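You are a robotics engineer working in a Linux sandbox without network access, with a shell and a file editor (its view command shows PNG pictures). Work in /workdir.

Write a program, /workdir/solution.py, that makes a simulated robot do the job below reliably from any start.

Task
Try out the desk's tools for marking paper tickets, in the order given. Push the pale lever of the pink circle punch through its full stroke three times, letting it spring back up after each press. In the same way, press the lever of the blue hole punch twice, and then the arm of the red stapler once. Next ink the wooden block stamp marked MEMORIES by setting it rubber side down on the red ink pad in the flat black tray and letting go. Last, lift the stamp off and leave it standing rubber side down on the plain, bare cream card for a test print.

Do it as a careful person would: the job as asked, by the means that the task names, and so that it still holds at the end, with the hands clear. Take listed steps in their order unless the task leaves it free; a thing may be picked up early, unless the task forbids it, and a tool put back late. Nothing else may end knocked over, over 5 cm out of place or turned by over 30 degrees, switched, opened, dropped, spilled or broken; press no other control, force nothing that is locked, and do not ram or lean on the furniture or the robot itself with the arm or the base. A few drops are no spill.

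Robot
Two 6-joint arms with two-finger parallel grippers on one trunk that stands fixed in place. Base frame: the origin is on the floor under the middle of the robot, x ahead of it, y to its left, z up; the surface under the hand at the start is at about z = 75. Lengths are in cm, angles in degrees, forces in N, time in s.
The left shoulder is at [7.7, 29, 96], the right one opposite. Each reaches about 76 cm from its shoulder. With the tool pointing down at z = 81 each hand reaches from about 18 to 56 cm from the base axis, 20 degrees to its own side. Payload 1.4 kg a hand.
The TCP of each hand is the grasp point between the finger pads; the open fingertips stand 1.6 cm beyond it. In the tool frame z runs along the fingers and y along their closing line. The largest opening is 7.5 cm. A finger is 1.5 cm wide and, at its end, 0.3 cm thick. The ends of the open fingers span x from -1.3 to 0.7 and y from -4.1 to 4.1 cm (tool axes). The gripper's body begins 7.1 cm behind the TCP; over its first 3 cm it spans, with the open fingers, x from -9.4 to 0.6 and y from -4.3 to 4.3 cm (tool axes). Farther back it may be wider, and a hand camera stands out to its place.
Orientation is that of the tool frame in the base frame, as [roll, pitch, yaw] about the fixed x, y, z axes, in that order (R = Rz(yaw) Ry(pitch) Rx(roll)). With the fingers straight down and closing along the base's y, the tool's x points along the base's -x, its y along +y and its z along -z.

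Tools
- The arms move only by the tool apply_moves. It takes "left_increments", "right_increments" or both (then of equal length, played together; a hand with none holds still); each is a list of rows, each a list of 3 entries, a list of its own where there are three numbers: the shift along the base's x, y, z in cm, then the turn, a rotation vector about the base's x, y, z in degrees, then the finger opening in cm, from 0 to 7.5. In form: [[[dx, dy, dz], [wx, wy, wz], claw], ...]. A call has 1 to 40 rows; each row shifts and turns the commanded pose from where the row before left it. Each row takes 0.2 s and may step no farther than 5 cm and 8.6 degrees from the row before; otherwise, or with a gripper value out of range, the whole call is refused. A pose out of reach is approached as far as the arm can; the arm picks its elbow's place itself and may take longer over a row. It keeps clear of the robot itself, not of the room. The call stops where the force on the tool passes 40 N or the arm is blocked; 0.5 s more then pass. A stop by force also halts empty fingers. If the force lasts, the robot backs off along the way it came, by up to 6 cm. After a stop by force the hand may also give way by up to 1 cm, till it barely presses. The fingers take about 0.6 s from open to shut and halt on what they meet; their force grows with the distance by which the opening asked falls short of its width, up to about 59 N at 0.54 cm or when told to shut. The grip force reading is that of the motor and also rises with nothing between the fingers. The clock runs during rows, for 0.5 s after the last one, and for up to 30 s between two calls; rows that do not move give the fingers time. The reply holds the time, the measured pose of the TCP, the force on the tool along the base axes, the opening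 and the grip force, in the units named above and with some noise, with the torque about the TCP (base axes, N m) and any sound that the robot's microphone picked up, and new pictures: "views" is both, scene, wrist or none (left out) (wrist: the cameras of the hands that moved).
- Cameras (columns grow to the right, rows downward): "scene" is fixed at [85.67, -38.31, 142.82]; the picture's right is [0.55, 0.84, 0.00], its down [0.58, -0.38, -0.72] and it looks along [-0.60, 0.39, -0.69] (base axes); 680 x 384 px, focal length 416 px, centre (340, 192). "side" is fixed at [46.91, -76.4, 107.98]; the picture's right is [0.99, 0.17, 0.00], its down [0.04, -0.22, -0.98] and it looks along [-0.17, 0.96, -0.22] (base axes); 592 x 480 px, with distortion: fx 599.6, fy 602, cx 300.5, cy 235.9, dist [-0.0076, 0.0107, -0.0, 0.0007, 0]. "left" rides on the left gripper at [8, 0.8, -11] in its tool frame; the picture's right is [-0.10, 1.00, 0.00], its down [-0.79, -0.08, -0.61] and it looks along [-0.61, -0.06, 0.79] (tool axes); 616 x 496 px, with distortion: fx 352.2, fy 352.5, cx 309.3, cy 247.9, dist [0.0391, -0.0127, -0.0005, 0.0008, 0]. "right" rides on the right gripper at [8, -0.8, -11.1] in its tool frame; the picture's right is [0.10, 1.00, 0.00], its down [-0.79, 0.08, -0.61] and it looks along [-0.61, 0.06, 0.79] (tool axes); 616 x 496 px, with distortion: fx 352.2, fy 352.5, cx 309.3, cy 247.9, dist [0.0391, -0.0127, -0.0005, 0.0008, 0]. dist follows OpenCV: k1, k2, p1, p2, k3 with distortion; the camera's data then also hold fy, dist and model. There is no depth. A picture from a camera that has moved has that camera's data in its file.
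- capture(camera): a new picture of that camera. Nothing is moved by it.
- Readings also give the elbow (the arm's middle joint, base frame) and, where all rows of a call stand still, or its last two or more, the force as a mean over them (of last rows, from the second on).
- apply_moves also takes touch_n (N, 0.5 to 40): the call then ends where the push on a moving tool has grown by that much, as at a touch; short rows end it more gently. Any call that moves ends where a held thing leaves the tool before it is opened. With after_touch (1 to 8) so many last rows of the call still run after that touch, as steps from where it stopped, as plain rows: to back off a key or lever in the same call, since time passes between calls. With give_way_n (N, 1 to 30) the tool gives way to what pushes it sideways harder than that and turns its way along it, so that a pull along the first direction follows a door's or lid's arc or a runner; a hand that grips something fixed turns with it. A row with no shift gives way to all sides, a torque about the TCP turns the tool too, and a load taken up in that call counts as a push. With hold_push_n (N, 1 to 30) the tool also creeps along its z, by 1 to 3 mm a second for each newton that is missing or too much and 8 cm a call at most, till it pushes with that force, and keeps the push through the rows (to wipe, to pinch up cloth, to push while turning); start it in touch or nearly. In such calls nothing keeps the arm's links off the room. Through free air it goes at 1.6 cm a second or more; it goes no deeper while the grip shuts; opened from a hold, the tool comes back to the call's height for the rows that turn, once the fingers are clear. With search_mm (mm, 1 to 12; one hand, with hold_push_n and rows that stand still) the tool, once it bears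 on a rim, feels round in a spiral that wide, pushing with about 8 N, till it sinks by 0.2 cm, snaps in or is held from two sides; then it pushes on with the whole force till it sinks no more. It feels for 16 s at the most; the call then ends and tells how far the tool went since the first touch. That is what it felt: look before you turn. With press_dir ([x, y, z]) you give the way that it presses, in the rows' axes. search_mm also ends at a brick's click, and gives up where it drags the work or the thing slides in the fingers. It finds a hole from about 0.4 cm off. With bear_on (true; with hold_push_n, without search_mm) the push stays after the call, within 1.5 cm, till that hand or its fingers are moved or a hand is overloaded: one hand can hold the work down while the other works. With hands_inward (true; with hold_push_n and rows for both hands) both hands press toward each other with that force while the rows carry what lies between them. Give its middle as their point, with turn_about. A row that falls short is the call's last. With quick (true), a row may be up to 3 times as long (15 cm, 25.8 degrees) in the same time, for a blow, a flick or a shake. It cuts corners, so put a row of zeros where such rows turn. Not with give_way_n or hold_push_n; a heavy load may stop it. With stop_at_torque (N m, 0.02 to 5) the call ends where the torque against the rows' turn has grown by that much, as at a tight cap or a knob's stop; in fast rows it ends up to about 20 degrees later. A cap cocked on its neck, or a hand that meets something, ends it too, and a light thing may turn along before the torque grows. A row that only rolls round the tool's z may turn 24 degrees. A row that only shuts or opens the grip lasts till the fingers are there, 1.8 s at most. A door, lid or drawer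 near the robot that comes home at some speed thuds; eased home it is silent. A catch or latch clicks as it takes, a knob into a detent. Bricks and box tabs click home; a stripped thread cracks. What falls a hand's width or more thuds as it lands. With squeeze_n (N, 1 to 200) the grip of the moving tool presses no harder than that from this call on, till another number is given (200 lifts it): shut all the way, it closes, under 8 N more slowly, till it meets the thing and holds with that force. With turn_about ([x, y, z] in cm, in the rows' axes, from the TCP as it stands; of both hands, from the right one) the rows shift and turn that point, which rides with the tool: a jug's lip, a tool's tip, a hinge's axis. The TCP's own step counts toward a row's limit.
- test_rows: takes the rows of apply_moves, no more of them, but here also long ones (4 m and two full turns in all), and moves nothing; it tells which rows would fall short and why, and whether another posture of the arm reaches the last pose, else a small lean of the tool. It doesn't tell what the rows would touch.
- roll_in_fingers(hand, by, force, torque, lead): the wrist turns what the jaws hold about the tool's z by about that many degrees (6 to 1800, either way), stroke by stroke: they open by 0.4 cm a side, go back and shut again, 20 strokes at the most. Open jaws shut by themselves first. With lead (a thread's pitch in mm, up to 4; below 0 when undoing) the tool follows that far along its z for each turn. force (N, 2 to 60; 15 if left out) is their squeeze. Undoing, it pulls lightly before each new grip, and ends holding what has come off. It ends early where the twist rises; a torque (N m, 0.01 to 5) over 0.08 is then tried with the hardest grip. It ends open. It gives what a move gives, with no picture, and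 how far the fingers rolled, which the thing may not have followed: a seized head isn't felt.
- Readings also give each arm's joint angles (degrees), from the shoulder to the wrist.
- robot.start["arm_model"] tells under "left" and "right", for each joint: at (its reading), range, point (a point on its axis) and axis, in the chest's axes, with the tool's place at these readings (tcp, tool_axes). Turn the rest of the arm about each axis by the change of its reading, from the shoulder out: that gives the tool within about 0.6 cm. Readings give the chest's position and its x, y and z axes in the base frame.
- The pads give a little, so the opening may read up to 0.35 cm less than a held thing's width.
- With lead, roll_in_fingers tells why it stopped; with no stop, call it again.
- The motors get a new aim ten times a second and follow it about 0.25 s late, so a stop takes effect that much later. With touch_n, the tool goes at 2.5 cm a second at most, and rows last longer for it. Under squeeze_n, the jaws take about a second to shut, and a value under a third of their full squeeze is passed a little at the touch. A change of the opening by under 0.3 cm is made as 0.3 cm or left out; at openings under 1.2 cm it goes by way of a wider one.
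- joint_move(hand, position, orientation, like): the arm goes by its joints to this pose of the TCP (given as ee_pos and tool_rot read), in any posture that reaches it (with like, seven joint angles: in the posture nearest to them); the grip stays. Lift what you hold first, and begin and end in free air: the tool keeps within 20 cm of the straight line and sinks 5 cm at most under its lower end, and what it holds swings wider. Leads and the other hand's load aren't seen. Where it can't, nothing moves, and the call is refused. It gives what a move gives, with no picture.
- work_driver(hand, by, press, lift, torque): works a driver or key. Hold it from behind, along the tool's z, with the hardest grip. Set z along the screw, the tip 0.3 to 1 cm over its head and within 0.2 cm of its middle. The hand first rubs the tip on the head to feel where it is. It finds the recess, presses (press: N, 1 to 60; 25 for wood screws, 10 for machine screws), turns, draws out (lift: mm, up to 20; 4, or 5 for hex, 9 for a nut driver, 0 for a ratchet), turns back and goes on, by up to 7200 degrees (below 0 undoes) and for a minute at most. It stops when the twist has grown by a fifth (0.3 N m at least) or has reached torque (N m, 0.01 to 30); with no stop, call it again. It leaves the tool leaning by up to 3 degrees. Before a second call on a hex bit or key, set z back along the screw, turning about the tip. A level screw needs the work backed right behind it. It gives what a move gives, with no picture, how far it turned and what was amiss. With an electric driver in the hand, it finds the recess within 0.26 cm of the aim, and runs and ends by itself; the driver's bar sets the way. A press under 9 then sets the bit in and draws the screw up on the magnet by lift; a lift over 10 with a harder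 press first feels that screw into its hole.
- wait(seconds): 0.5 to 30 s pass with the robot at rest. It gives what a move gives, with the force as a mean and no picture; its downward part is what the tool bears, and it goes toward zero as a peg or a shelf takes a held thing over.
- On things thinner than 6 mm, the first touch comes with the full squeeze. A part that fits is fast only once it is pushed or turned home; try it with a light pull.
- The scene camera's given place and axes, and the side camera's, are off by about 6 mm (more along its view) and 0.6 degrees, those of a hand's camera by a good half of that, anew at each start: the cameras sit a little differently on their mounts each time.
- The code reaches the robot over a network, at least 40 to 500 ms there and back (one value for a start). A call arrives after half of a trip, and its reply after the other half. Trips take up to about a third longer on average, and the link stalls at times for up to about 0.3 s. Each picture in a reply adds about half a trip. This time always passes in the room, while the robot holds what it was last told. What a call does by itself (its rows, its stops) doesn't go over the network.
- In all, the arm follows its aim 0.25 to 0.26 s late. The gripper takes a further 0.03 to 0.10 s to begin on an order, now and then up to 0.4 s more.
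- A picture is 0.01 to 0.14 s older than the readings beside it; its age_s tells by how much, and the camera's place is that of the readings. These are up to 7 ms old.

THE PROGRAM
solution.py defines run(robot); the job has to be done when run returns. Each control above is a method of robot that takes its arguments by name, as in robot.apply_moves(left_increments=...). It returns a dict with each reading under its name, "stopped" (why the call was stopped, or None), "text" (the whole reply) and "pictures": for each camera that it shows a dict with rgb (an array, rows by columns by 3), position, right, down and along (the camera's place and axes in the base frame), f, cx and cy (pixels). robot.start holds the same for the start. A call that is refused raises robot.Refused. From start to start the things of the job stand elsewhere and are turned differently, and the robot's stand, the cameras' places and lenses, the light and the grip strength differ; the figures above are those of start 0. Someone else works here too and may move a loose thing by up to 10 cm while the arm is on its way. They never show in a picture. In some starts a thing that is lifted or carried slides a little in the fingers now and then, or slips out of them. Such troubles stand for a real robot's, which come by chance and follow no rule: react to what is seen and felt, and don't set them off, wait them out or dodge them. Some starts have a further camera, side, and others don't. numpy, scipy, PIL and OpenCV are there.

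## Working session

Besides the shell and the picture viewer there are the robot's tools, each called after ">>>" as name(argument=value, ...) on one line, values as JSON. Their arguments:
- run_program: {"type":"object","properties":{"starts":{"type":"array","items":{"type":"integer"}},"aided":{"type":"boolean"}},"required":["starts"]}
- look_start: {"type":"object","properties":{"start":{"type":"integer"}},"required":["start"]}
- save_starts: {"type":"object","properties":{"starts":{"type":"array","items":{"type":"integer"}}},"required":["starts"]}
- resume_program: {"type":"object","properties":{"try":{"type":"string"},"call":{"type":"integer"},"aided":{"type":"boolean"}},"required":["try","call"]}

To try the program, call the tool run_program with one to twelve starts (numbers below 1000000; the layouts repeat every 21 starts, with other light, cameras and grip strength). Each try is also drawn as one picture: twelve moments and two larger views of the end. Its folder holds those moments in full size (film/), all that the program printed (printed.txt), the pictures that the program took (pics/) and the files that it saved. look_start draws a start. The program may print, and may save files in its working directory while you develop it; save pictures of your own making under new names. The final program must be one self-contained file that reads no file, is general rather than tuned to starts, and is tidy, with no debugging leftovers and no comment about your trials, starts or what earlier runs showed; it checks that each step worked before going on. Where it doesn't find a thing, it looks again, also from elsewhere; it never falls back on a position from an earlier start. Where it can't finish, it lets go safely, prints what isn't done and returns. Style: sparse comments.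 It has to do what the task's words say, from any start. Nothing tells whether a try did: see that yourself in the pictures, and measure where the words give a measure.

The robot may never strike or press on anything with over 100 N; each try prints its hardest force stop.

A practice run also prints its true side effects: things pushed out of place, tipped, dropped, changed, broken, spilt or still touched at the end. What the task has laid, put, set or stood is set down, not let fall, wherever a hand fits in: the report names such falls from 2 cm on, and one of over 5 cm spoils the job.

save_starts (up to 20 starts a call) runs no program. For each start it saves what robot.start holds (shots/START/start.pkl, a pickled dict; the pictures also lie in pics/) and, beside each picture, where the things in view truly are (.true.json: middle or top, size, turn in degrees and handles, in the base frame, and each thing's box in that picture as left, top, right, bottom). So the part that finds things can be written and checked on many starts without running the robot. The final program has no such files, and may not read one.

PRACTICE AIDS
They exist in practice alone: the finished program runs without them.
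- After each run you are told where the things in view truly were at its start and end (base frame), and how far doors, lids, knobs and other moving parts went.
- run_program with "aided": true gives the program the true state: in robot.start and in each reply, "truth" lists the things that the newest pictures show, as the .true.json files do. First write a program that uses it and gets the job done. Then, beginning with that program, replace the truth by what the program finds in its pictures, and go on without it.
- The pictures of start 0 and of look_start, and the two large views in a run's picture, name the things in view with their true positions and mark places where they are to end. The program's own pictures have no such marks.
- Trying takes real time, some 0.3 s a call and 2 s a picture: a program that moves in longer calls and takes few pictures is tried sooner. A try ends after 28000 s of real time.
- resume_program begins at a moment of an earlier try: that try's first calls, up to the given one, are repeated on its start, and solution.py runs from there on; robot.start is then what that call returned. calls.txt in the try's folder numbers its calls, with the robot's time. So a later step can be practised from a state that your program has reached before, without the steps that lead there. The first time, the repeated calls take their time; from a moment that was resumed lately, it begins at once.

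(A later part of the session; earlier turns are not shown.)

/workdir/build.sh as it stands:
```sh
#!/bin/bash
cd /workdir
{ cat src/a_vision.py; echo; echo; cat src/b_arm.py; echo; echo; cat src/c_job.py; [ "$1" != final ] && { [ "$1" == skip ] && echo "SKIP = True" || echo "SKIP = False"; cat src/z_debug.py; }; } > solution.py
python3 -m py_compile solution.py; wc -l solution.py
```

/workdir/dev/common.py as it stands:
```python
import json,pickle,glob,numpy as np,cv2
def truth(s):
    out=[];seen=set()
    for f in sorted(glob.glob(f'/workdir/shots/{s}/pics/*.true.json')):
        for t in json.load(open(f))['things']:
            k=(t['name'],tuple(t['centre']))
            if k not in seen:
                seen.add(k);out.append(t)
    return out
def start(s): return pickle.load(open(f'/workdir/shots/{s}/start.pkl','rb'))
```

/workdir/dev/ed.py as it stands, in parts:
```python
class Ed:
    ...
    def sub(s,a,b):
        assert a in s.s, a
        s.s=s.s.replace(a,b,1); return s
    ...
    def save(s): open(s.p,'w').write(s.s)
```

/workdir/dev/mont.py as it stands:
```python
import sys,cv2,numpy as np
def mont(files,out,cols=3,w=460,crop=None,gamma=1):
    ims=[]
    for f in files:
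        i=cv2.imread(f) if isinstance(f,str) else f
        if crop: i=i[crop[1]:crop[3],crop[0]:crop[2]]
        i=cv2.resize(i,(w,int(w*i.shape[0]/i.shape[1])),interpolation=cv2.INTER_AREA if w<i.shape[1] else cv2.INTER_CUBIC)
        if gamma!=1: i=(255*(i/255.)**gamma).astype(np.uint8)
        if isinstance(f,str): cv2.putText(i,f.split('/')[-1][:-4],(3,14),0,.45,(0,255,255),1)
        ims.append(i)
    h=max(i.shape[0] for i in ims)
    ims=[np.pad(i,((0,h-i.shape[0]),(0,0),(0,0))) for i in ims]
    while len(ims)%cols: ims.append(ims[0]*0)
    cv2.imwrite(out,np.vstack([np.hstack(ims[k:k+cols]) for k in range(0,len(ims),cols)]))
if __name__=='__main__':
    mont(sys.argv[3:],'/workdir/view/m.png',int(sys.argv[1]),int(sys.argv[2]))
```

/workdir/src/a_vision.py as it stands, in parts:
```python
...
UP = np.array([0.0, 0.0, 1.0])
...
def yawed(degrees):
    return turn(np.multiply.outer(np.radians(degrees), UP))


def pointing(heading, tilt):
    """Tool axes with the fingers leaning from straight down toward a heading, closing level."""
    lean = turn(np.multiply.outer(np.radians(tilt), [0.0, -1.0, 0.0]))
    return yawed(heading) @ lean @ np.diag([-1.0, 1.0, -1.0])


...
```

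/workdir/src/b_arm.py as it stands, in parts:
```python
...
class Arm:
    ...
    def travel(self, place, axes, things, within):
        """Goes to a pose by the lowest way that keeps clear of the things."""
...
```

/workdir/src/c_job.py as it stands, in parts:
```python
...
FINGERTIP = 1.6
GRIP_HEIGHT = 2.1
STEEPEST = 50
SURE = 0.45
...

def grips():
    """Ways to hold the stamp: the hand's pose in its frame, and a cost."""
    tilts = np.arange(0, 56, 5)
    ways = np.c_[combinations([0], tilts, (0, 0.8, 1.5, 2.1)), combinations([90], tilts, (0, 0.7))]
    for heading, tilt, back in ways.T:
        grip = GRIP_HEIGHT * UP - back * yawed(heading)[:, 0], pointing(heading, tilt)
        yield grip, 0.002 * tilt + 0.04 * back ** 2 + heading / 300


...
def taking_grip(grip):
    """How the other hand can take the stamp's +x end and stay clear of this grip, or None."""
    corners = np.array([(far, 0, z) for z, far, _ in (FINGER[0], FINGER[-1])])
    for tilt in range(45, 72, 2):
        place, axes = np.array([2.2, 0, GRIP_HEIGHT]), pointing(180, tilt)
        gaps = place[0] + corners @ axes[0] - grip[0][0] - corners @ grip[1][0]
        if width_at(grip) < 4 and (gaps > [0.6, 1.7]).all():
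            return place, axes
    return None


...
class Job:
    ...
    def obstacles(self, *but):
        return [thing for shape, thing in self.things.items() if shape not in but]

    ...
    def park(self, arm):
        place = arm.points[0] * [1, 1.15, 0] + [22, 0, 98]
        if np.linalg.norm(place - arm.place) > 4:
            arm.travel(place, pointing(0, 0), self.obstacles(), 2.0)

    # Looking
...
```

```bash
cd /workdir; for s in 21 3 39 20 33 17 9; do echo == $s; grep -E "^(GRIP|DOWN|SAYS|MEET|    grip)" runs/017_start$s/log.txt | sed -E 's/ +/ /g' | cut -c1-110; done
```

```text
== 21
GRIP 0.1s left [0. 0. 2.1] head -33 tilt 20 w3 direct 0.00 handing inf
GRIP 0.1s left [0. 0. 2.1] head -35 tilt 25 w3 direct 0.00 handing inf
 grip [-0.07 -0.02 2.19] head 0 tilt 26
 grip [-0.61 0.05 2.71] head 0 tilt 32
SAYS Trying again: the stamp has slid in the fingers.
 grip [-0.62 0.05 2.71] head 0 tilt 33
 grip [-0.76 0.05 2.84] head 0 tilt 37
DOWN miss -0.16 head 49 tilt 37 room [3.27] leeway 9.6
GRIP 0.7s right [-1.5 0. 2.1] head 54 tilt 55 w3 direct 0.34 handing 2.14
GRIP 0.2s right [-1.5 0. 2.1] head 50 tilt 55 w3 direct 0.34 handing 1.56
 grip [-1.11 -0.04 2.13] head 0 tilt 55
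 grip [-1.04 -0.03 2.11] head 0 tilt 55
DOWN miss -0.22 head 82 tilt 51 room [1.77] leeway 6.0
== 3
GRIP 0.1s left [-0.8 0. 2.1] head -31 tilt 30 w3 direct 0.00 handing inf
GRIP 0.1s left [0. 0. 2.1] head -27 tilt 35 w3 direct 0.00 handing inf
 grip [0.42 0.03 1.69] head 1 tilt 31
 grip [0.29 0.01 1.89] head 0 tilt 36
DOWN miss 0.08 head -49 tilt 37 room [6.55] leeway 10.1
GRIP 0.7s left [-2.1 0. 2.1] head -51 tilt 55 w3 direct 1.38 handing 0.66
GRIP 0.4s left [-2.1 0. 2.1] head -51 tilt 55 w3 direct 1.55 handing 0.67
 grip [-2.02 0. 2.13] head -0 tilt 55
MEET 0.9s [31. 3. 79.] -90.00000000000001
 grip [-1.88 0.01 2.13] head -0 tilt 55
 grip [2.09 0.02 2.09] head -180 tilt 48
 grip [2.21 0.03 2.13] head -180 tilt 49
DOWN miss 0.26 head 74 tilt 51 room [1.93] leeway 2.5
== 39
GRIP 0.1s left [0. 0. 2.1] head 24 tilt 0 w3 direct 0.00 handing inf
GRIP 0.1s left [0. 0. 2.1] head 26 tilt -0 w3 direct 0.00 handing inf
 grip [-0.01 0.04 1.97] head -0 tilt -1
 grip [-0.03 0.05 1.94] head -0 tilt -0
DOWN miss 0.14 head 36 tilt -0 room [5.51] leeway 7.4
GRIP 0.7s right [0. 0. 2.1] head 36 tilt 45 w3 direct 0.13 handing inf
GRIP 0.3s right [-0.8 0. 2.1] head 35 tilt 45 w3 direct 0.14 handing inf
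 grip [-0.43 -0.03 1.71] head 0 tilt 47
 grip [-0.36 -0.02 1.77] head 1 tilt 50
DOWN miss -0.02 head 72 tilt 50 room [1.68] leeway 4.6
== 20
GRIP 0.2s left [-0. -0.7 2.1] head -21 tilt 30 w6 direct 0.00 handing inf
GRIP 0.3s left [-0. -0.7 2.1] head -17 tilt 35 w6 direct 0.01 handing inf
 grip [-0.08 -0.67 1.93] head 90 tilt 35
 grip [ 0.13 -0.66 1.76] head 90 tilt 36
DOWN miss 0.23 head -67 tilt 36 room [6.67] leeway 5.0
GRIP 0.3s left [-2.1 0. 2.1] head 23 tilt 50 w3 direct 0.69 handing 1.13
GRIP 0.2s left [-2.1 0. 2.1] head 23 tilt 50 w3 direct 0.85 handing 1.19
 grip [-2.18 0.03 1.94] head -0 tilt 50
 grip [-2.42 0.04 1.99] head -1 tilt 50
DOWN miss 0.02 head -26 tilt 51 room [1.38] leeway 2.2
== 33
GRIP 0.2s left [-0. -0.7 2.1] head -5 tilt 10 w6 direct 0.00 handing inf
GRIP 0.1s left [-0. -0.7 2.1] head -8 tilt 15 w6 direct 0.00 handing inf
SAYS Trying again: the stamp has been moved.
GRIP 0.1s left [0. 0. 2.1] head -92 tilt -0 w3 direct 0.00 handing inf
GRIP 0.0s left [0. 0. 2.1] head -93 tilt -0 w3 direct 0.00 handing inf
 grip [ 0.03 -0.01 2.28] head -0 tilt -3
 grip [-0.04 0.03 2.35] head -1 tilt -2
DOWN miss 0.08 head 24 tilt -2 room [8.06] leeway 8.1
GRIP 0.5s left [0. 0. 2.1] head -66 tilt 50 w6 direct 0.47 handing inf
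GRIP 0.4s left [-0. -0.7 2.1] head -66 tilt 45 w6 direct 0.33 handing inf
 grip [-0.01 -0.66 1.7 ] head 90 tilt 45
 grip [ 0.07 -0.62 1.7 ] head 90 tilt 45
DOWN miss 0.08 head -35 tilt 47 room [1.59] leeway 1.8
== 17
GRIP 0.2s left [0. 0. 2.1] head 51 tilt -0 w3 direct 0.00 handing inf
GRIP 0.1s left [0. 0. 2.1] head 52 tilt -0 w3 direct 0.00 handing inf
 grip [-0.25 0.06 2.13] head -1 tilt 1
 grip [-0.19 0.05 1.98] head -1 tilt 2
DOWN miss -0.04 head -76 tilt 2 room [6.75] leeway 7.1
GRIP 0.6s left [-2.1 0. 2.1] head -72 tilt 50 w3 direct 0.69 handing 0.90
GRIP 0.6s left [-2.1 0. 2.1] head -73 tilt 50 w3 direct 0.68 handing 0.90
 grip [-1.92 0.03 1.91] head -0 tilt 53
MEET 0.6s [31. 9. 79.] -90.00000000000001
 grip [-2.14 0.02 1.98] head -0 tilt 53
 grip [2.54 0.03 2.5 ] head -180 tilt 63
 grip [2.62 0.01 2.47] head -180 tilt 62
DOWN miss -1.16 head 79 tilt 52 room [1.85] leeway 5.3
== 9
GRIP 0.1s left [0. 0. 2.1] head -11 tilt 0 w3 direct 0.00 handing inf
GRIP 0.1s left [0. 0. 2.1] head -12 tilt -0 w3 direct 0.00 handing inf
 grip [-0.01 0.03 2.18] head 0 tilt -1
 grip [-0.05 0.05 2.19] head -0 tilt 0
DOWN miss 0.08 head 5 tilt 0 room [7.96] leeway 5.0
GRIP 0.4s left [-2.1 0. 2.1] head 5 tilt 50 w3 direct 0.42 handing 1.21
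GRIP 0.3s left [-2.1 0. 2.1] head 5 tilt 50 w3 direct 0.58 handing 1.24
 grip [-2.01 0.05 1.88] head -1 tilt 51
 grip [-2.09 0.05 1.88] head -1 tilt 51
DOWN miss -0.05 head -49 tilt 52 room [1.04] leeway 2.7
```

```bash
cd /workdir; python3 dev/mont.py 2 560 start0/pics/000_scene.png start0/pics/000_side.png; ls runs/017_start26/film | head -20; cat dev/ed.py; cat dev/lib.py | head -40
```

```text
00_0s.png
01_16s.png
02_28s.png
03_46s.png
04_62s.png
05_75s.png
06_91s.png
07_106s.png
08_130s.png
09_156s.png
10_179s.png
11_209s.png
class Ed:
    def __init__(s,p): s.p='/workdir/src/'+p; s.s=open(s.p).read()
    def sub(s,a,b):
        assert a in s.s, a
        s.s=s.s.replace(a,b,1); return s
    def between(s,a,b,new):
        i=s.s.index(a); j=s.s.index(b,i) if b else len(s.s)
        s.s=s.s[:i]+new+s.s[j:]; return s
    def save(s): open(s.p,'w').write(s.s)
import sys,glob,json,types
from common import *
from mont import mont
src=''.join(open(f).read()+'\n\n' for f in sorted(glob.glob('/workdir/src/[a-y]_*.py')))
exec(compile(src,'/workdir/src/all','exec'),globals())
np.set_printoptions(precision=2,suppress=True,linewidth=200)
NAMES={'circle punch':'circle punch','hole punch':'hole punch','stapler':'stapler','ink pad':'red ink pad','stamp':'rubber stamp','card':'card'}
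def true_thing(shape,T):
    t=T[NAMES[shape.name]];yaw=t['yaw']+{'circle punch':-90,'hole punch':-90,'stapler':180}.get(shape.name,0)
    return Thing(shape,[t['centre'][0],t['centre'][1],t['foot_top_z'][0]],yawed(yaw))
def true_world(s):
    T={t['name']:t for t in truth(s)};return {sh:true_thing(sh,T) for sh in THINGS if NAMES[sh.name] in T}
def overlay(im,thing,view,err=None,col=(0,255,0)):
    for (n,_),(p,uv) in zip(thing.shape.parts,thing.drawn(view,thing.error if err is None else err)[0]):
        cv2.polylines(im,[np.round(uv*8).astype(np.int32)],True,col if n else (0,255,255),1,cv2.LINE_AA,3)
def loadpic(f):
    p=json.load(open(f[:-4]+'.json'));p['rgb']=cv2.imread(f)[:,:,::-1].copy();return p
```

View /workdir/view/m.png

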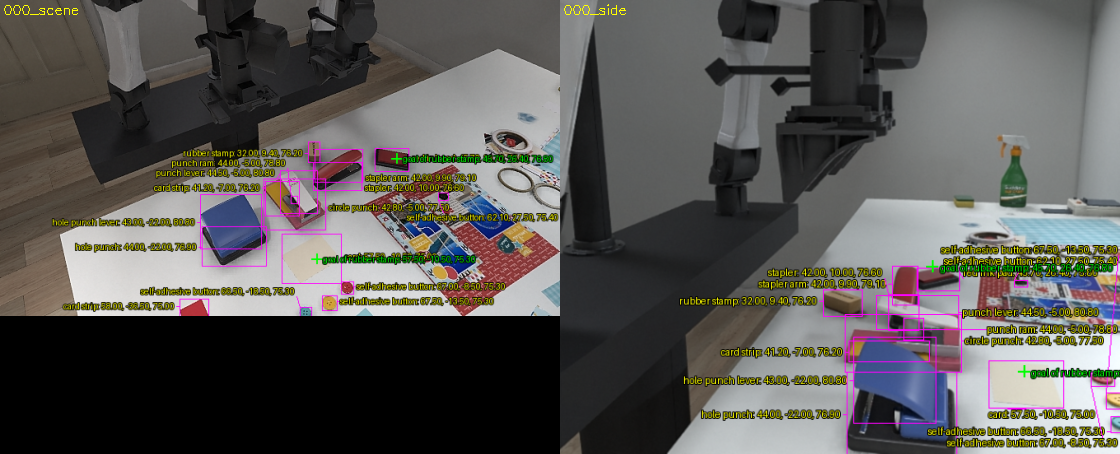

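```bash
cd /workdir/dev; python3 - <<'E'
from ed import Ed
e=Ed('c_job.py')
e.sub('''        place = arm.points[0] * [1, 1.15, 0] + [22, 0, 98]
        if np.linalg.norm(place - arm.place) > 4:
            arm.travel(place, pointing(0, 0), self.obstacles(), 2.0)
''','''        heading = 40 * np.sign(arm.points[0, 1])
        place = arm.points[0] * [1, 1, 0] + yawed(heading) @ [23, 0, 97]
        if np.linalg.norm(place - arm.place) > 4:
            arm.travel(place, pointing(heading, 0), self.obstacles(), 2.0)
''')
e.sub('''        grip = GRIP_HEIGHT * UP - back * yawed(heading)[:, 0], pointing(heading, tilt)
''','''        grip = grip_height(tilt) * UP - back * yawed(heading)[:, 0], pointing(heading, tilt)
''')
e.sub('GRIP_HEIGHT = 2.1\n','')
e.sub('''def grips():''','''def grip_height(tilt):
    """High enough for the fingertips to stay off what the stamp stands on."""
    return 2.35 - min(tilt, 50) / 200


def grips():''')
e.sub('np.array([2.2, 0, GRIP_HEIGHT])','np.array([2.2, 0, grip_height(tilt)])')
e.save()
E
OMP_NUM_THREADS=1 python3 mock.py 2 5 ; cd ..; ./build.sh
```

```text
2 calls 170 strokes [3, 2, 1] lifts 3 off card [-0.  0.  0.] up 1.00 held [] 
5 calls 158 strokes [3, 2, 1] lifts 2 off card [-0.5  0.1  0. ] up 1.00 held [] 

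1332 solution.py
```

>>> run_program(starts=[47,101,202,303,404,505])

```text
start 47: the program ran to its end; ended at 345 s after 208 calls; force stops 0; side effects: none; picture: runs/018_start47/film.png
truly, at the start (base frame, cm): punch lever middle [49.5, -5.0, 80.8], turned to -14.0 degrees (shut -14.0, open 0.0); hole punch lever middle [48.0, -22.0, 80.8], turned to -0.0 degrees (shut 0.0, open 16.0); stapler arm middle [47.0, 9.9, 79.1], turned to -0.0 degrees (shut 0.0, open 9.0); rubber stamp middle [31.3, 30.9, 76.2], turned 3.0 degrees; red ink pad middle [41.7, 29.0, 75.8], turned -121.0 degrees; card middle [62.9, -10.9, 75.0], turned 113.0 degrees; stapler middle [47.0, 10.0, 76.6], turned -90.0 degrees; punch ram middle [49.0, -5.0, 78.8], slid to 1.22 (shut -0.1, open 1.4); card strip middle [46.2, -7.0, 76.2], turned -90.0 degrees; circle punch middle [47.9, -5.0, 77.5], turned -90.0 degrees; hole punch middle [49.0, -22.0, 76.9], turned -90.0 degrees; card strip middle [63.0, -36.5, 75.0], turned -93.0 degrees
truly, at the end (base frame, cm): punch lever middle [49.6, -5.0, 80.8], turned to -14.0 degrees (shut -14.0, open 0.0); hole punch lever middle [48.0, -22.0, 80.8], turned to -0.0 degrees (shut 0.0, open 16.0); stapler arm middle [47.0, 9.8, 79.1], turned to -0.0 degrees (shut 0.0, open 9.0); rubber stamp middle [63.1, -11.7, 76.3], turned 67.0 degrees; red ink pad middle [41.7, 28.9, 75.8], turned -122.0 degrees; card middle [63.2, -10.7, 75.0], turned 112.0 degrees; hole punch middle [49.1, -22.0, 76.9], turned -90.0 degrees
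truly, parts that move: punch lever turns from -14 (shut) to 0 (open) degrees: -14 at the start, -14 to 0 on the way, -14 at the end; hole punch lever turns from 0 (shut) to 16 (open) degrees: -0 at the start, -0 to 16 on the way, -0 at the end; stapler arm turns from 0 (shut) to 9 (open) degrees: -0 at the start, -0 to 9 on the way, -0 at the end; punch ram slides from -1 (shut) to 14 (open) mm: 12.2 at the start, -0 to 12.2 on the way, 12.2 at the end
Trying again: the stamp has been moved.

start 101: the program ran to its end; ended at 353 s after 207 calls; force stops 1, the hardest at 40 N; side effects: none; picture: runs/018_start101/film.png
truly, at the start (base frame, cm): punch lever middle [44.5, -10.0, 80.8], turned to -14.0 degrees (shut -14.0, open 0.0); hole punch lever middle [43.0, -27.0, 80.8], turned to -0.0 degrees (shut 0.0, open 16.0); stapler arm middle [42.0, 4.9, 79.1], turned to -0.0 degrees (shut 0.0, open 9.0); rubber stamp middle [28.8, 11.3, 76.2], turned -128.0 degrees; red ink pad middle [41.5, 28.9, 75.8], turned -82.0 degrees; card middle [58.2, -10.6, 75.0], turned -26.0 degrees; stapler middle [42.0, 5.0, 76.6], turned -90.0 degrees; punch ram middle [44.0, -10.0, 78.8], slid to 1.22 (shut -0.1, open 1.4); circle punch middle [42.8, -10.0, 77.5], turned -90.0 degrees; card strip middle [41.2, -12.0, 76.2], turned -90.0 degrees; hole punch middle [44.0, -27.0, 76.9], turned -90.0 degrees; self-adhesive button middle [62.1, 22.5, 75.4], turned -70.0 degrees; card strip middle [58.0, -41.5, 75.0], turned -93.0 degrees; short piece of twine middle [64.1, 23.7, 75.3]; heart sticker middle [65.3, 20.0, 75.2], turned -90.0 degrees; long piece of twine middle [67.8, 11.9, 75.5]
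truly, at the end (base frame, cm): punch lever middle [44.6, -10.0, 80.8], turned to -14.0 degrees (shut -14.0, open 0.0); hole punch lever middle [43.0, -27.0, 80.8], turned to -0.0 degrees (shut 0.0, open 16.0); stapler arm middle [42.0, 4.8, 79.1], turned to -0.0 degrees (shut 0.0, open 9.0); rubber stamp middle [59.0, -10.7, 76.3], turned 71.0 degrees; red ink pad middle [41.4, 28.9, 75.8], turned -81.0 degrees; card middle [58.6, -10.4, 75.0], turned -27.0 degrees; hole punch middle [44.0, -27.0, 76.9], turned -90.0 degrees; black paper offcut middle [56.6, 53.6, 75.0], its own corners [[52.5, 54.2, 75.0], [55.8, 50.1, 75.0], [60.4, 52.5, 75.0], [57.6, 57.7, 75.0]], 100% lying open; card strip middle [58.0, -41.5, 75.0], turned -93.0 degrees; film strip paper middle [59.3, 48.9, 75.0], its own corners [[56.6, 49.8, 75.0], [57.7, 46.6, 75.0], [62.0, 48.1, 75.0], [61.0, 51.3, 75.0]], 100% lying open; paper camera middle [59.3, 51.2, 75.2], its own corners [[57.5, 53.4, 75.2], [56.4, 50.8, 75.2], [61.1, 48.9, 75.2], [62.2, 51.5, 75.3]], 100% lying open; starry paper card middle [58.8, 57.6, 75.1], its own corners [[56.7, 61.1, 75.1], [56.3, 53.6, 75.1], [61.0, 54.1, 75.2], [61.2, 61.6, 75.2]], 100% lying open; card strip middle [41.3, -12.0, 76.2], turned -90.0 degrees; white tape roll middle [59.5, 56.8, 75.7], turned -90.0 degrees; paper ticket middle [59.5, 56.9, 75.2], its own corners [[57.6, 57.7, 75.2], [59.6, 54.7, 75.2], [61.4, 56.0, 75.3], [59.4, 59.0, 75.2]], 100% lying open; punch ram middle [44.1, -10.0, 78.8], slid to 1.22 (shut -0.1, open 1.4)
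truly, parts that move: punch lever turns from -14 (shut) to 0 (open) degrees: -14 at the start, -14 to 0 on the way, -14 at the end; hole punch lever turns from 0 (shut) to 16 (open) degrees: -0 at the start, -0 to 16 on the way, -0 at the end; stapler arm turns from 0 (shut) to 9 (open) degrees: -0 at the start, -0 to 9 on the way, -0 at the end; punch ram slides from -1 (shut) to 14 (open) mm: 12.2 at the start, -0 to 12.2 on the way, 12.2 at the end

start 202: the program ran to its end; ended at 365 s after 215 calls; force stops 0; side effects: none; picture: runs/018_start202/film.png
truly, at the start (base frame, cm): punch lever middle [44.5, 0.0, 80.8], turned to -14.0 degrees (shut -14.0, open 0.0); hole punch lever middle [43.0, -17.0, 80.8], turned to -0.0 degrees (shut 0.0, open 16.0); stapler arm middle [42.0, 14.9, 79.1], turned to -0.0 degrees (shut 0.0, open 9.0); rubber stamp middle [24.4, 23.1, 76.2], turned -60.0 degrees; red ink pad middle [43.4, 35.0, 75.8], turned -86.0 degrees; card middle [61.0, 4.9, 75.0], turned -49.0 degrees; stapler middle [42.0, 15.0, 76.6], turned -90.0 degrees; hole punch middle [44.0, -17.0, 76.9], turned -90.0 degrees; punch ram middle [44.0, 0.0, 78.8], slid to 1.22 (shut -0.1, open 1.4); self-adhesive button middle [62.1, 32.5, 75.4], turned -70.0 degrees; card strip middle [58.0, -31.5, 75.0], turned -93.0 degrees; circle punch middle [42.9, 0.0, 77.5], turned -90.0 degrees; card strip middle [41.2, -2.0, 76.2], turned -90.0 degrees; short piece of twine middle [64.1, 33.7, 75.3]; heart sticker middle [65.3, 30.0, 75.2], turned -90.0 degrees; long piece of twine middle [67.8, 21.9, 75.5]
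truly, at the end (base frame, cm): punch lever middle [44.6, 0.0, 80.8], turned to -14.0 degrees (shut -14.0, open 0.0); hole punch lever middle [43.0, -17.0, 80.8], turned to -0.0 degrees (shut 0.0, open 16.0); stapler arm middle [42.0, 14.8, 79.1], turned to -0.0 degrees (shut 0.0, open 9.0); rubber stamp middle [60.3, 5.1, 76.3], turned 145.0 degrees; red ink pad middle [43.5, 35.0, 75.8], turned -86.0 degrees; card middle [60.9, 4.9, 75.0], turned -49.0 degrees; hole punch middle [44.1, -17.0, 76.9], turned -90.0 degrees; stapler middle [42.0, 15.0, 76.6], turned -90.0 degrees; card strip middle [58.0, -31.5, 75.0], turned -93.0 degrees; black paper offcut middle [56.6, 63.6, 75.0], its own corners [[52.5, 64.2, 75.0], [55.8, 60.1, 75.0], [60.4, 62.5, 75.0], [57.6, 67.7, 75.0]], 100% lying open; film strip paper middle [59.3, 58.9, 75.0], its own corners [[56.6, 59.8, 75.0], [57.7, 56.6, 75.0], [62.0, 58.1, 75.0], [61.0, 61.3, 75.0]], 100% lying open
truly, parts that move: punch lever turns from -14 (shut) to 0 (open) degrees: -14 at the start, -14 to 0 on the way, -14 at the end; hole punch lever turns from 0 (shut) to 16 (open) degrees: -0 at the start, -0 to 16 on the way, -0 at the end; stapler arm turns from 0 (shut) to 9 (open) degrees: -0 at the start, -0 to 9 on the way, -0 at the end; punch ram slides from -1 (shut) to 14 (open) mm: 12.2 at the start, -0 to 12.2 on the way, 12.2 at the end
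Trying again: the stamp has slid in the fingers.

start 303: the program ran to its end; ended at 364 s after 195 calls; force stops 1, the hardest at 40 N; side effects: none; picture: runs/018_start303/film.png
truly, at the start (base frame, cm): punch lever middle [49.5, -10.0, 80.8], turned to -14.0 degrees (shut -14.0, open 0.0); hole punch lever middle [48.0, -27.0, 80.8], turned to -0.0 degrees (shut 0.0, open 16.0); stapler arm middle [47.0, 4.8, 79.1], turned to -0.0 degrees (shut 0.0, open 9.0); rubber stamp middle [41.9, 31.0, 76.2], turned 171.0 degrees; red ink pad middle [48.3, 23.7, 75.8], turned 7.0 degrees; card middle [63.7, -6.4, 75.0], turned -47.0 degrees; stapler middle [47.0, 5.0, 76.6], turned -90.0 degrees; punch ram middle [49.0, -10.0, 78.8], slid to 1.22 (shut -0.1, open 1.4); hole punch middle [49.0, -27.0, 76.9], turned -90.0 degrees; card strip middle [46.2, -12.0, 76.2], turned -90.0 degrees; circle punch middle [47.8, -10.0, 77.5], turned -90.0 degrees; card strip middle [63.0, -41.5, 75.0], turned -93.0 degrees; self-adhesive button middle [67.1, 22.5, 75.4], turned -70.0 degrees
truly, at the end (base frame, cm): punch lever middle [49.6, -10.0, 80.8], turned to -14.0 degrees (shut -14.0, open 0.0); hole punch lever middle [48.0, -27.0, 80.8], turned to -0.0 degrees (shut 0.0, open 16.0); stapler arm middle [47.0, 4.8, 79.1], turned to -0.0 degrees (shut 0.0, open 9.0); rubber stamp middle [63.6, -5.8, 76.3], turned 133.0 degrees; red ink pad middle [48.3, 23.9, 75.8], turned 7.0 degrees; card middle [64.1, -6.6, 75.0], turned -47.0 degrees; hole punch middle [49.1, -27.0, 76.9], turned -90.0 degrees
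truly, parts that move: punch lever turns from -14 (shut) to 0 (open) degrees: -14 at the start, -14 to 0 on the way, -14 at the end; hole punch lever turns from 0 (shut) to 16 (open) degrees: -0 at the start, -0 to 16 on the way, -0 at the end; stapler arm turns from 0 (shut) to 9 (open) degrees: -0 at the start, -0 to 9 on the way, -0 at the end; punch ram slides from -1 (shut) to 14 (open) mm: 12.2 at the start, -0 to 12.2 on the way, 12.2 at the end

start 404: the program ran to its end; ended at 351 s after 205 calls; force stops 1, the hardest at 40 N; side effects: none; picture: runs/018_start404/film.png
truly, at the start (base frame, cm): punch lever middle [49.5, -5.0, 80.8], turned to -14.0 degrees (shut -14.0, open 0.0); hole punch lever middle [48.0, -22.0, 80.8], turned to -0.0 degrees (shut 0.0, open 16.0); stapler arm middle [47.0, 9.8, 79.1], turned to -0.0 degrees (shut 0.0, open 9.0); rubber stamp middle [31.3, 30.9, 76.2], turned 3.0 degrees; red ink pad middle [41.7, 29.0, 75.8], turned -122.0 degrees; card middle [62.9, -10.9, 75.0], turned 113.0 degrees; stapler middle [47.0, 10.0, 76.6], turned -90.0 degrees; punch ram middle [49.0, -5.0, 78.8], slid to 1.22 (shut -0.1, open 1.4); hole punch middle [49.0, -22.0, 76.9], turned -90.0 degrees; circle punch middle [47.8, -5.0, 77.5], turned -90.0 degrees; card strip middle [46.2, -7.0, 76.2], turned -90.0 degrees; self-adhesive button middle [67.1, 27.5, 75.4], turned -70.0 degrees; card strip middle [63.0, -36.5, 75.0], turned -93.0 degrees; short piece of twine middle [69.1, 28.7, 75.3]; heart sticker middle [70.3, 25.0, 75.2], turned -90.0 degrees
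truly, at the end (base frame, cm): punch lever middle [49.7, -5.0, 80.8], turned to -14.0 degrees (shut -14.0, open 0.0); hole punch lever middle [48.0, -22.0, 80.8], turned to -0.0 degrees (shut 0.0, open 16.0); stapler arm middle [47.0, 9.8, 79.1], turned to -0.0 degrees (shut 0.0, open 9.0); rubber stamp middle [63.1, -11.1, 76.3], turned 68.0 degrees; red ink pad middle [41.7, 28.9, 75.8], turned -121.0 degrees; card middle [63.0, -10.7, 75.0], turned 112.0 degrees; hole punch middle [49.1, -22.0, 76.9], turned -90.0 degrees
truly, parts that move: punch lever turns from -14 (shut) to 0 (open) degrees: -14 at the start, -14 to 0 on the way, -14 at the end; hole punch lever turns from 0 (shut) to 16 (open) degrees: -0 at the start, -0 to 16 on the way, -0 at the end; stapler arm turns from 0 (shut) to 9 (open) degrees: -0 at the start, -0 to 9 on the way, -0 at the end; punch ram slides from -1 (shut) to 14 (open) mm: 12.2 at the start, -0 to 12.2 on the way, 12.2 at the end

start 505: the program ran to its end; ended at 287 s after 181 calls; force stops 0; side effects: none; picture: runs/018_start505/film.png
truly, at the start (base frame, cm): punch lever middle [39.5, -5.0, 80.8], turned to -14.0 degrees (shut -14.0, open 0.0); hole punch lever middle [38.0, -22.0, 80.8], turned to -0.0 degrees (shut 0.0, open 16.0); stapler arm middle [37.0, 9.9, 79.1], turned to -0.0 degrees (shut 0.0, open 9.0); rubber stamp middle [22.4, 29.9, 76.2], turned -115.0 degrees; red ink pad middle [40.2, 25.1, 75.8], turned 158.0 degrees; card middle [53.6, -3.1, 75.0], turned 145.0 degrees; stapler middle [37.0, 10.0, 76.6], turned -90.0 degrees; hole punch middle [39.0, -22.0, 76.9], turned -90.0 degrees; card strip middle [53.0, -36.5, 75.0], turned -93.0 degrees; self-adhesive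 button middle [57.1, 27.5, 75.4], turned -70.0 degrees; short piece of twine middle [59.1, 28.7, 75.3]; punch ram middle [39.0, -5.0, 78.8], slid to 1.22 (shut -0.1, open 1.4); heart sticker middle [60.3, 25.0, 75.2], turned -90.0 degrees; circle punch middle [37.8, -5.0, 77.5], turned -90.0 degrees; card strip middle [36.2, -7.0, 76.2], turned -90.0 degrees; long piece of twine middle [62.8, 16.9, 75.5]
truly, at the end (base frame, cm): punch lever middle [39.6, -5.0, 80.8], turned to -14.0 degrees (shut -14.0, open 0.0); hole punch lever middle [38.0, -22.0, 80.8], turned to -0.0 degrees (shut 0.0, open 16.0); stapler arm middle [37.0, 9.8, 79.1], turned to -0.0 degrees (shut 0.0, open 9.0); rubber stamp middle [53.6, -3.1, 76.3], turned -35.0 degrees; red ink pad middle [40.1, 25.0, 75.8], turned 158.0 degrees; card middle [53.7, -3.2, 75.0], turned 145.0 degrees; hole punch middle [39.1, -22.0, 76.9], turned -90.0 degrees; card strip middle [53.0, -36.5, 75.0], turned -93.0 degrees; black paper offcut middle [51.6, 58.6, 75.0], its own corners [[47.5, 59.2, 75.0], [50.8, 55.1, 75.0], [55.4, 57.5, 75.0], [52.6, 62.7, 75.0]], 100% lying open; film strip paper middle [54.3, 54.0, 75.0], its own corners [[51.6, 54.8, 75.0], [52.7, 51.6, 75.0], [57.0, 53.1, 75.0], [56.0, 56.3, 75.0]], 100% lying open; paper camera middle [54.3, 56.2, 75.2], its own corners [[52.5, 58.4, 75.2], [51.4, 55.8, 75.2], [56.1, 53.9, 75.2], [57.2, 56.5, 75.3]], 100% lying open; white tape roll middle [54.5, 61.8, 75.7], turned -90.0 degrees; starry paper card middle [53.8, 62.6, 75.1], its own corners [[51.7, 66.1, 75.1], [51.3, 58.6, 75.1], [56.0, 59.1, 75.2], [56.2, 66.6, 75.2]], 100% lying open; paper ticket middle [54.5, 61.9, 75.2], its own corners [[52.6, 62.7, 75.2], [54.6, 59.7, 75.2],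 [56.4, 61.0, 75.3], [54.4, 64.0, 75.2]], 100% lying open; round paper tag middle [57.7, 57.9, 75.3], its own corners [[55.8, 59.8, 75.2], [55.8, 55.8, 75.3], [59.7, 56.0, 75.4], [59.7, 60.1, 75.3]], 100% lying open; sheet of clear wrapping film middle [56.7, 60.5, 75.1], its own corners [[51.8, 68.3, 75.0], [49.9, 54.4, 75.0], [61.6, 52.5, 75.2], [63.4, 67.0, 75.3]], 100% lying open
truly, parts that move: punch lever turns from -14 (shut) to 0 (open) degrees: -14 at the start, -14 to 0 on the way, -14 at the end; hole punch lever turns from 0 (shut) to 16 (open) degrees: -0 at the start, -0 to 16 on the way, -0 at the end; stapler arm turns from 0 (shut) to 9 (open) degrees: -0 at the start, -0 to 9 on the way, -0 at the end; punch ram slides from -1 (shut) to 14 (open) mm: 12.2 at the start, -0 to 12.2 on the way, 12.2 at the end
```

```bash
cd /workdir; for s in 47 101 202 303 404 505; do echo == $s; grep -E "^(PRESS|STROKE)" runs/018_start$s/log.txt | sed -E 's/ +/ /g; s/STROKE //; s/force/F/' | tr '\n' ';' | cut -c1-420; echo; done; awk '/^PRESS circle/,/^STROKE/' runs/018_start404/log.txt | sed -E 's/ +/ /g' | cut -c1-250 | head -48
```

```text
== 47
PRESS circle punch right head 33 tilt 10;sunk 0.15 F 25.3 pushed 10.5 firm 3;sunk 0.20 F 25.2 pushed 10.5 firm 7;sunk 0.15 F 24.0 pushed 10.8 firm 6;PRESS hole punch right head 11 tilt 10;sunk 0.06 F 22.2 pushed 7.4 firm 2;sunk 0.11 F 22.3 pushed 7.4 firm 2;PRESS stapler left head -21 tilt 10;sunk 0.17 F 16.6 pushed 7.0 firm 2;

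== 101
PRESS circle punch right head 29 tilt 10;sunk 0.02 F 26.3 pushed 8.1 firm 5;sunk -0.02 F 24.6 pushed 8.1 firm 4;PRESS hole punch right head 4 tilt 10;sunk -0.03 F 23.4 pushed 6.4 firm 2;sunk 0.00 F 24.2 pushed 6.4 firm 2;PRESS stapler left head -31 tilt 10;sunk 0.01 F 17.6 pushed 6.7 firm 2;

== 202
PRESS circle punch right head 41 tilt 10;sunk 0.13 F 26.1 pushed 11.2 firm 3;sunk 0.18 F 24.4 pushed 9.8 firm 6;sunk 0.21 F 26.4 pushed 10.5 firm 6;PRESS hole punch right head 22 tilt 10;sunk 0.21 F 25.3 pushed 7.4 firm 2;sunk 0.27 F 25.0 pushed 7.1 firm 2;PRESS stapler left head -16 tilt 10;sunk 0.12 F 17.1 pushed 6.0 firm 2;

== 303
PRESS circle punch right head 27 tilt 10;sunk 0.07 F 27.1 pushed 9.8 firm 6;sunk 0.07 F 25.9 pushed 9.8 firm 6;PRESS hole punch right head 4 tilt 10;sunk -0.08 F 22.5 pushed 7.4 firm 2;sunk -0.04 F 23.4 pushed 7.4 firm 2;PRESS stapler left head -27 tilt 10;sunk 0.11 F 16.4 pushed 6.7 firm 3;

== 404
PRESS circle punch right head 35 tilt 10;sunk 0.14 F 26.2 pushed 10.5 firm 7;sunk 0.20 F 26.1 pushed 11.5 firm 7;PRESS hole punch right head 11 tilt 10;sunk 0.21 F 23.3 pushed 8.1 firm 3;sunk 0.23 F 22.6 pushed 8.1 firm 3;PRESS stapler left head -21 tilt 10;sunk 0.18 F 16.5 pushed 7.0 firm 2;

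== 505
PRESS circle punch right head 42 tilt 10;sunk 0.00 F 27.4 pushed 8.8 firm 2;sunk 0.02 F 25.4 pushed 8.1 firm 4;sunk 0.00 F 26.7 pushed 8.1 firm 5;PRESS hole punch right head 17 tilt 10;sunk 0.14 F 28.7 pushed 6.4 firm 2;sunk 0.12 F 27.3 pushed 6.4 firm 2;PRESS stapler left head -26 tilt 10;sunk 0.22 F 18.3 pushed 5.7 firm 2;

PRESS circle punch right head 35 tilt 10
 #2 t5 set_fingers<press r 4 [0. 0. 0.] p [28.06, -43.45, 98.0] F [-0.06, -0.06, 0.2] w 0.0 
 #3 t9 travel<park<look_from_afar l 16 [-8.69 22.66 0. ] p [23.62, 44.67, 98.19] F [2.4, 1.0, 0.3] w 7.5 
 #4 t16 travel<look_from_afar<press r 31 [15.41 37.13 0. ] p [43.27, -6.3, 98.39] F [-5.7, -3.9, -2.6] w 0.0 
 #5 t19 steer<travel<look_from_afar r 10 [ 3.8 2.25 -9.55] p [46.85, -4.11, 88.88] F [-6.6, -4.0, -1.7] w 0.0 
 #7 t0 capture<view<sight right p None F None w None 
FIT 1 sight circle punch 0.95 [47.9 -5.24 75. ] yaw 179 pitch -0 err [-0.67 -1.75] -0.10
 off [-0.01 0.01 -0.1 ] [-0.67 -1.75 -0. ] change 2.2462484729142633
 #8 t22 travel<close_in<press r 5 [-1.46 -1.25 0. ] p [45.58, -5.5, 87.86] F [10.5, 7.5, 0.2] w 0.0 
 #10 t0 capture<view<sight right p None F None w None 
FIT 2 sight circle punch 0.95 [48. -5.11 75. ] yaw 179 pitch -0 err [ 0.16 -0.12] 0.04
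 off [-0.01 0.01 -0.06] [-0.51 -1.87 -0.01] change 0.16732783210485988
 #11 t25 steer<press r 4 [-0.09 0.27 -2.75] p [45.91, -5.14, 85.82] F [2.6, 2.2, 1.5] w 0.0 
 #12 t26 steer<press r 2 [-0.43 -0.09 -0.73] p [45.15, -5.46, 84.47] F [-0.8, -1.2, -1.4] w 0.0 
 #13 t27 steer<press r 2 [0.33 0.23 0.62] p [45.48, -5.24, 85.02] F [-2.2, -1.6, -1.8] w 0.0 
 #14 t29 lower<lower<stroke r 5 [ 0. 0. -1.] p [45.8, -4.91, 84.95] F [2.65, 1.07, 1.53] w 0.0 
 #15 t30 lower<lower<stroke r 5 [ 0. 0. -1.] p [45.76, -4.91, 84.13] F [2.02, 0.8, 1.52] w 0.0 
 #16 t32 lower<lower<stroke r 5 [ 0. 0. -1.] p [45.62, -4.92, 83.51] F [0.95, 0.57, 3.0] w 0.0 
 #17 t34 lower<lower<stroke r 5 [ 0. 0. -1.] p [45.53, -4.91, 83.09] F [-1.02, -1.09, 4.43] w 0.0 
 #18 t35 lower<lower<stroke r 5 [ 0. 0. -1.] p [45.46, -4.93, 82.38] F [-0.15, -0.41, 6.35] w 0.0 
 #19 t37 lower<lower<stroke r 5 [ 0. 0. -1.] p [45.41, -4.9, 82.18] F [2.22, 1.35, 9.85] w 0.0 
 #20 t38 lower<lower<stroke r 5 [ 0. 0. -1.] p [45.45, -4.91, 82.06] F [-1.38, -1.02, 12.38] w 0.0 
 #21 t41 lower<lower<stroke r 9 [ 0. 0. -1.] p [45.41, -4.94, 81.92] F [-1.65, -0.94, 14.99] w 0.0 
 #22 t43 lower<lower<stroke r 7 [ 0. 0. -0.7] p [45.46, -4.95, 81.84] F [-1.32, -0.98, 17.28] w 0.0 
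 #23 t45 lower<lower<stroke r 7 [ 0. 0. -0.7] p [45.43, -4.91, 81.74] F [-4.74, -2.8, 18.76] w 0.0 
 #24 t46 lower<lower<stroke r 7 [ 0. 0. -0.7] p [45.44, -5.05, 82.26] F [1.7, 0.7, 3.2] w 1.0 heard: thud stops so far: 1, the hardest at 40 N stopped in row 3 (right hand): the force on the tool passed its limit at 40 N (the readings are from after 
 #25 t48 steer<press r 6 [ 0.04 -0.18 5.13] p [45.49, -5.34, 86.28] F [1.1, 0.6, -1.0] w 0.0 stops so far: 1, the hardest at 40 N
 #26 t49 steer<press r 2 [-0.01 0.11 1.11] p [45.44, -5.25, 87.21] F [-1.8, -1.2, -1.0] w 0.0 stops so far: 1, the hardest at 40 N
 #27 t50 travel<close_in<press r 3 [0.04 0.02 0.18] p [45.45, -5.18, 87.47] F [-1.9, -0.9, -1.8] w 0.0 stops so far: 1, the hardest at 40 N
 #29 t0 capture<view<sight right p None F None w None 
FIT 3 sight circle punch 0.95 [48.01 -4.92 75. ] yaw 179 pitch -0 err [-0.04 0.03] 0.03
 off [-0.01 0.01 -0.03] [-0.55 -1.84 -0.01] change 0.1711287482178733
 #30 t53 steer<press r 4 [ 0.03 0.12 -2.42] p [45.88, -4.85, 86.0] F [2.0, 0.4, 1.6] w 0.0 stops so far: 1, the hardest at 40 N
 #31 t54 steer<press r 2 [-0.39 -0.2 -0.94] p [45.45, -5.01, 85.16] F [-0.1, 0.0, 1.7] w 0.0 stops so far: 1, the hardest at 40 N
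 #32 t56 lower<lower<stroke r 5 [ 0. 0. -1.] p [45.47, -5.11, 84.32] F [0.87, 0.98, 1.96] w 0.0 stops so far: 1, the hardest at 40 N
 #33 t58 lower<lower<stroke r 5 [ 0. 0. -1.] p [45.43, -5.04, 83.68] F [-3.66, -2.69, 2.52] w 0.0 stops so far: 1, the hardest at 40 N
 #34 t59 lower<lower<stroke r 5 [ 0. 0. -1.] p [45.31, -5.02, 82.97] F [0.56, 0.09, 4.41] w 0.0 stops so far: 1, the hardest at 40 N
 #35 t61 lower<lower<stroke r 5 [ 0. 0. -1.] p [45.23, -5.05, 82.22] F [-1.28, -0.71, 5.47] w 0.01 stops so far: 1, the hardest at 40 N
 #36 t62 lower<lower<stroke r 5 [ 0. 0. -1.] p [45.16, -5.01, 81.75] F [1.25, 0.44, 7.78] w 0.01 heard: thud stops so far: 1, the hardest at 40 N
 #37 t64 lower<lower<stroke r 5 [ 0. 0. -1.] p [45.18, -5.03, 81.7] F [4.23, 2.79, 12.23] w 0.01 stops so far: 1, the hardest at 40 N
 #38 t66 lower<lower<stroke r 9 [ 0. 0. -1.] p [45.18, -5.0, 81.64] F [0.58, 0.35, 14.67] w 0.01 stops so far: 1, the hardest at 40 N
 #39 t68 lower<lower<stroke r 7 [ 0. 0. -0.7] p [45.18, -4.99, 81.61] F [-1.74, -0.75, 16.95] w 0.01 stops so far: 1, the hardest at 40 N
 #40 t71 lower<lower<stroke r 7 [ 0. 0. -0.7] p [45.19, -5.03, 81.55] F [0.55, 0.73, 19.67] w 0.01 stops so far: 1, the hardest at 40 N
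 #41 t73 lower<lower<stroke r 7 [ 0. 0. -0.7] p [45.18, -5.0, 81.52] F [-1.89, -1.11, 21.24] w 0.01 stops so far: 1, the hardest at 40 N
 #42 t75 lower<lower<stroke r 7 [ 0. 0. -0.7] p [45.19, -4.96, 81.48] F [-4.46, -2.73, 23.44] w 0.01 stops so far: 1, the hardest at 40 N
 #43 t77 lower<lower<stroke r 7 [ 0. 0. -0.7] p [45.24, -5.02, 81.47] F [-2.37, -1.62, 26.24] w 0.01 stops so far: 1, the hardest at 40 N
STROKE sunk 0.14 force 26.2 pushed 10.5 firm 7
```

```bash
cd /workdir; ls runs | tr '\n' ' '; grep -l -i -E "slipped|missed|not where|nowhere" runs/*/printed.txt; ls runs/018_start47 | tr '\n' ' ' | cut -c1-600; grep -E "^(SAYS|    grip|DOWN|GRIP)" runs/018_start202/log.txt | cut -c1-100
```

```text
003_start0 004_start0 005_start7 006_start1 006_start4 007_start4 008_start0 008_start4 009_start0 010_start1 010_start12 010_start15 010_start2 010_start20 010_start6 011_start0 011_start2 012_start15 012_start18 012_start23 012_start3 012_start5 012_start6 013_start0 014_start15 014_start23 014_start5 014_start6 015_start15 015_start23 015_start6 016_start15 016_start23 016_start6 017_start17 017_start20 017_start21 017_start26 017_start3 017_start33 017_start39 017_start9 018_start101 018_start202 018_start303 018_start404 018_start47 018_start505 runs/010_start12/printed.txt
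runs/010_start15/printed.txt
runs/010_start6/printed.txt
runs/012_start18/printed.txt
runs/012_start5/printed.txt
runs/012_start6/printed.txt
calls.txt film film.png fit01.jpg fit01.pkl fit02.jpg fit02.pkl fit03.jpg fit03.pkl fit04.jpg fit04.pkl fit05.jpg fit05.pkl fit06.jpg fit06.pkl fit07.jpg fit07.pkl fit08.jpg fit08.pkl fit09.jpg fit09.pkl fit10.jpg fit10.pkl fit11.jpg fit11.pkl fit12.jpg fit12.pkl fit13.jpg fit13.pkl fit14.jpg fit14.pkl fit15.jpg fit15.pkl fit16.jpg fit16.pkl fit17.jpg fit17.pkl fit18.jpg fit18.pkl fit19.jpg fit19.pkl fit20.jpg fit20.pkl fit21.jpg fit21.pkl fit22.jpg fit22.pkl fit23.jpg fit23.pkl fit24.jpg fit24.pkl log.txt pics printed.txt solution.py 
GRIP 0.1s left [0.   0.   2.35] head -60 tilt -0 w3 direct 0.00 handing inf
GRIP 0.1s left [0.   0.   2.35] head -66 tilt -0 w3 direct 0.01 handing inf
    grip [0.31 0.   2.47] head 0 tilt -1
    grip [ 0.45 -0.01  3.21] head 0 tilt -13
SAYS Trying again: the stamp has slid in the fingers.
    grip [ 0.46 -0.04  3.16] head 1 tilt -13
    grip [0.4  0.02 3.14] head 1 tilt -11
DOWN miss -0.15 head 97 tilt -11 room [6.98] leeway 6.3
GRIP 0.2s left [0.   0.   2.15] head -85 tilt 40 w3 direct 0.09 handing inf
GRIP 0.2s left [0.   0.   2.18] head -85 tilt 35 w3 direct 0.14 handing inf
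    grip [-0.02  0.02  1.69] head 0 tilt 33
    grip [-0.13  0.04  2.11] head 0 tilt 39
DOWN miss -0.01 head -39 tilt 40 room [4.06] leeway 5.3
```

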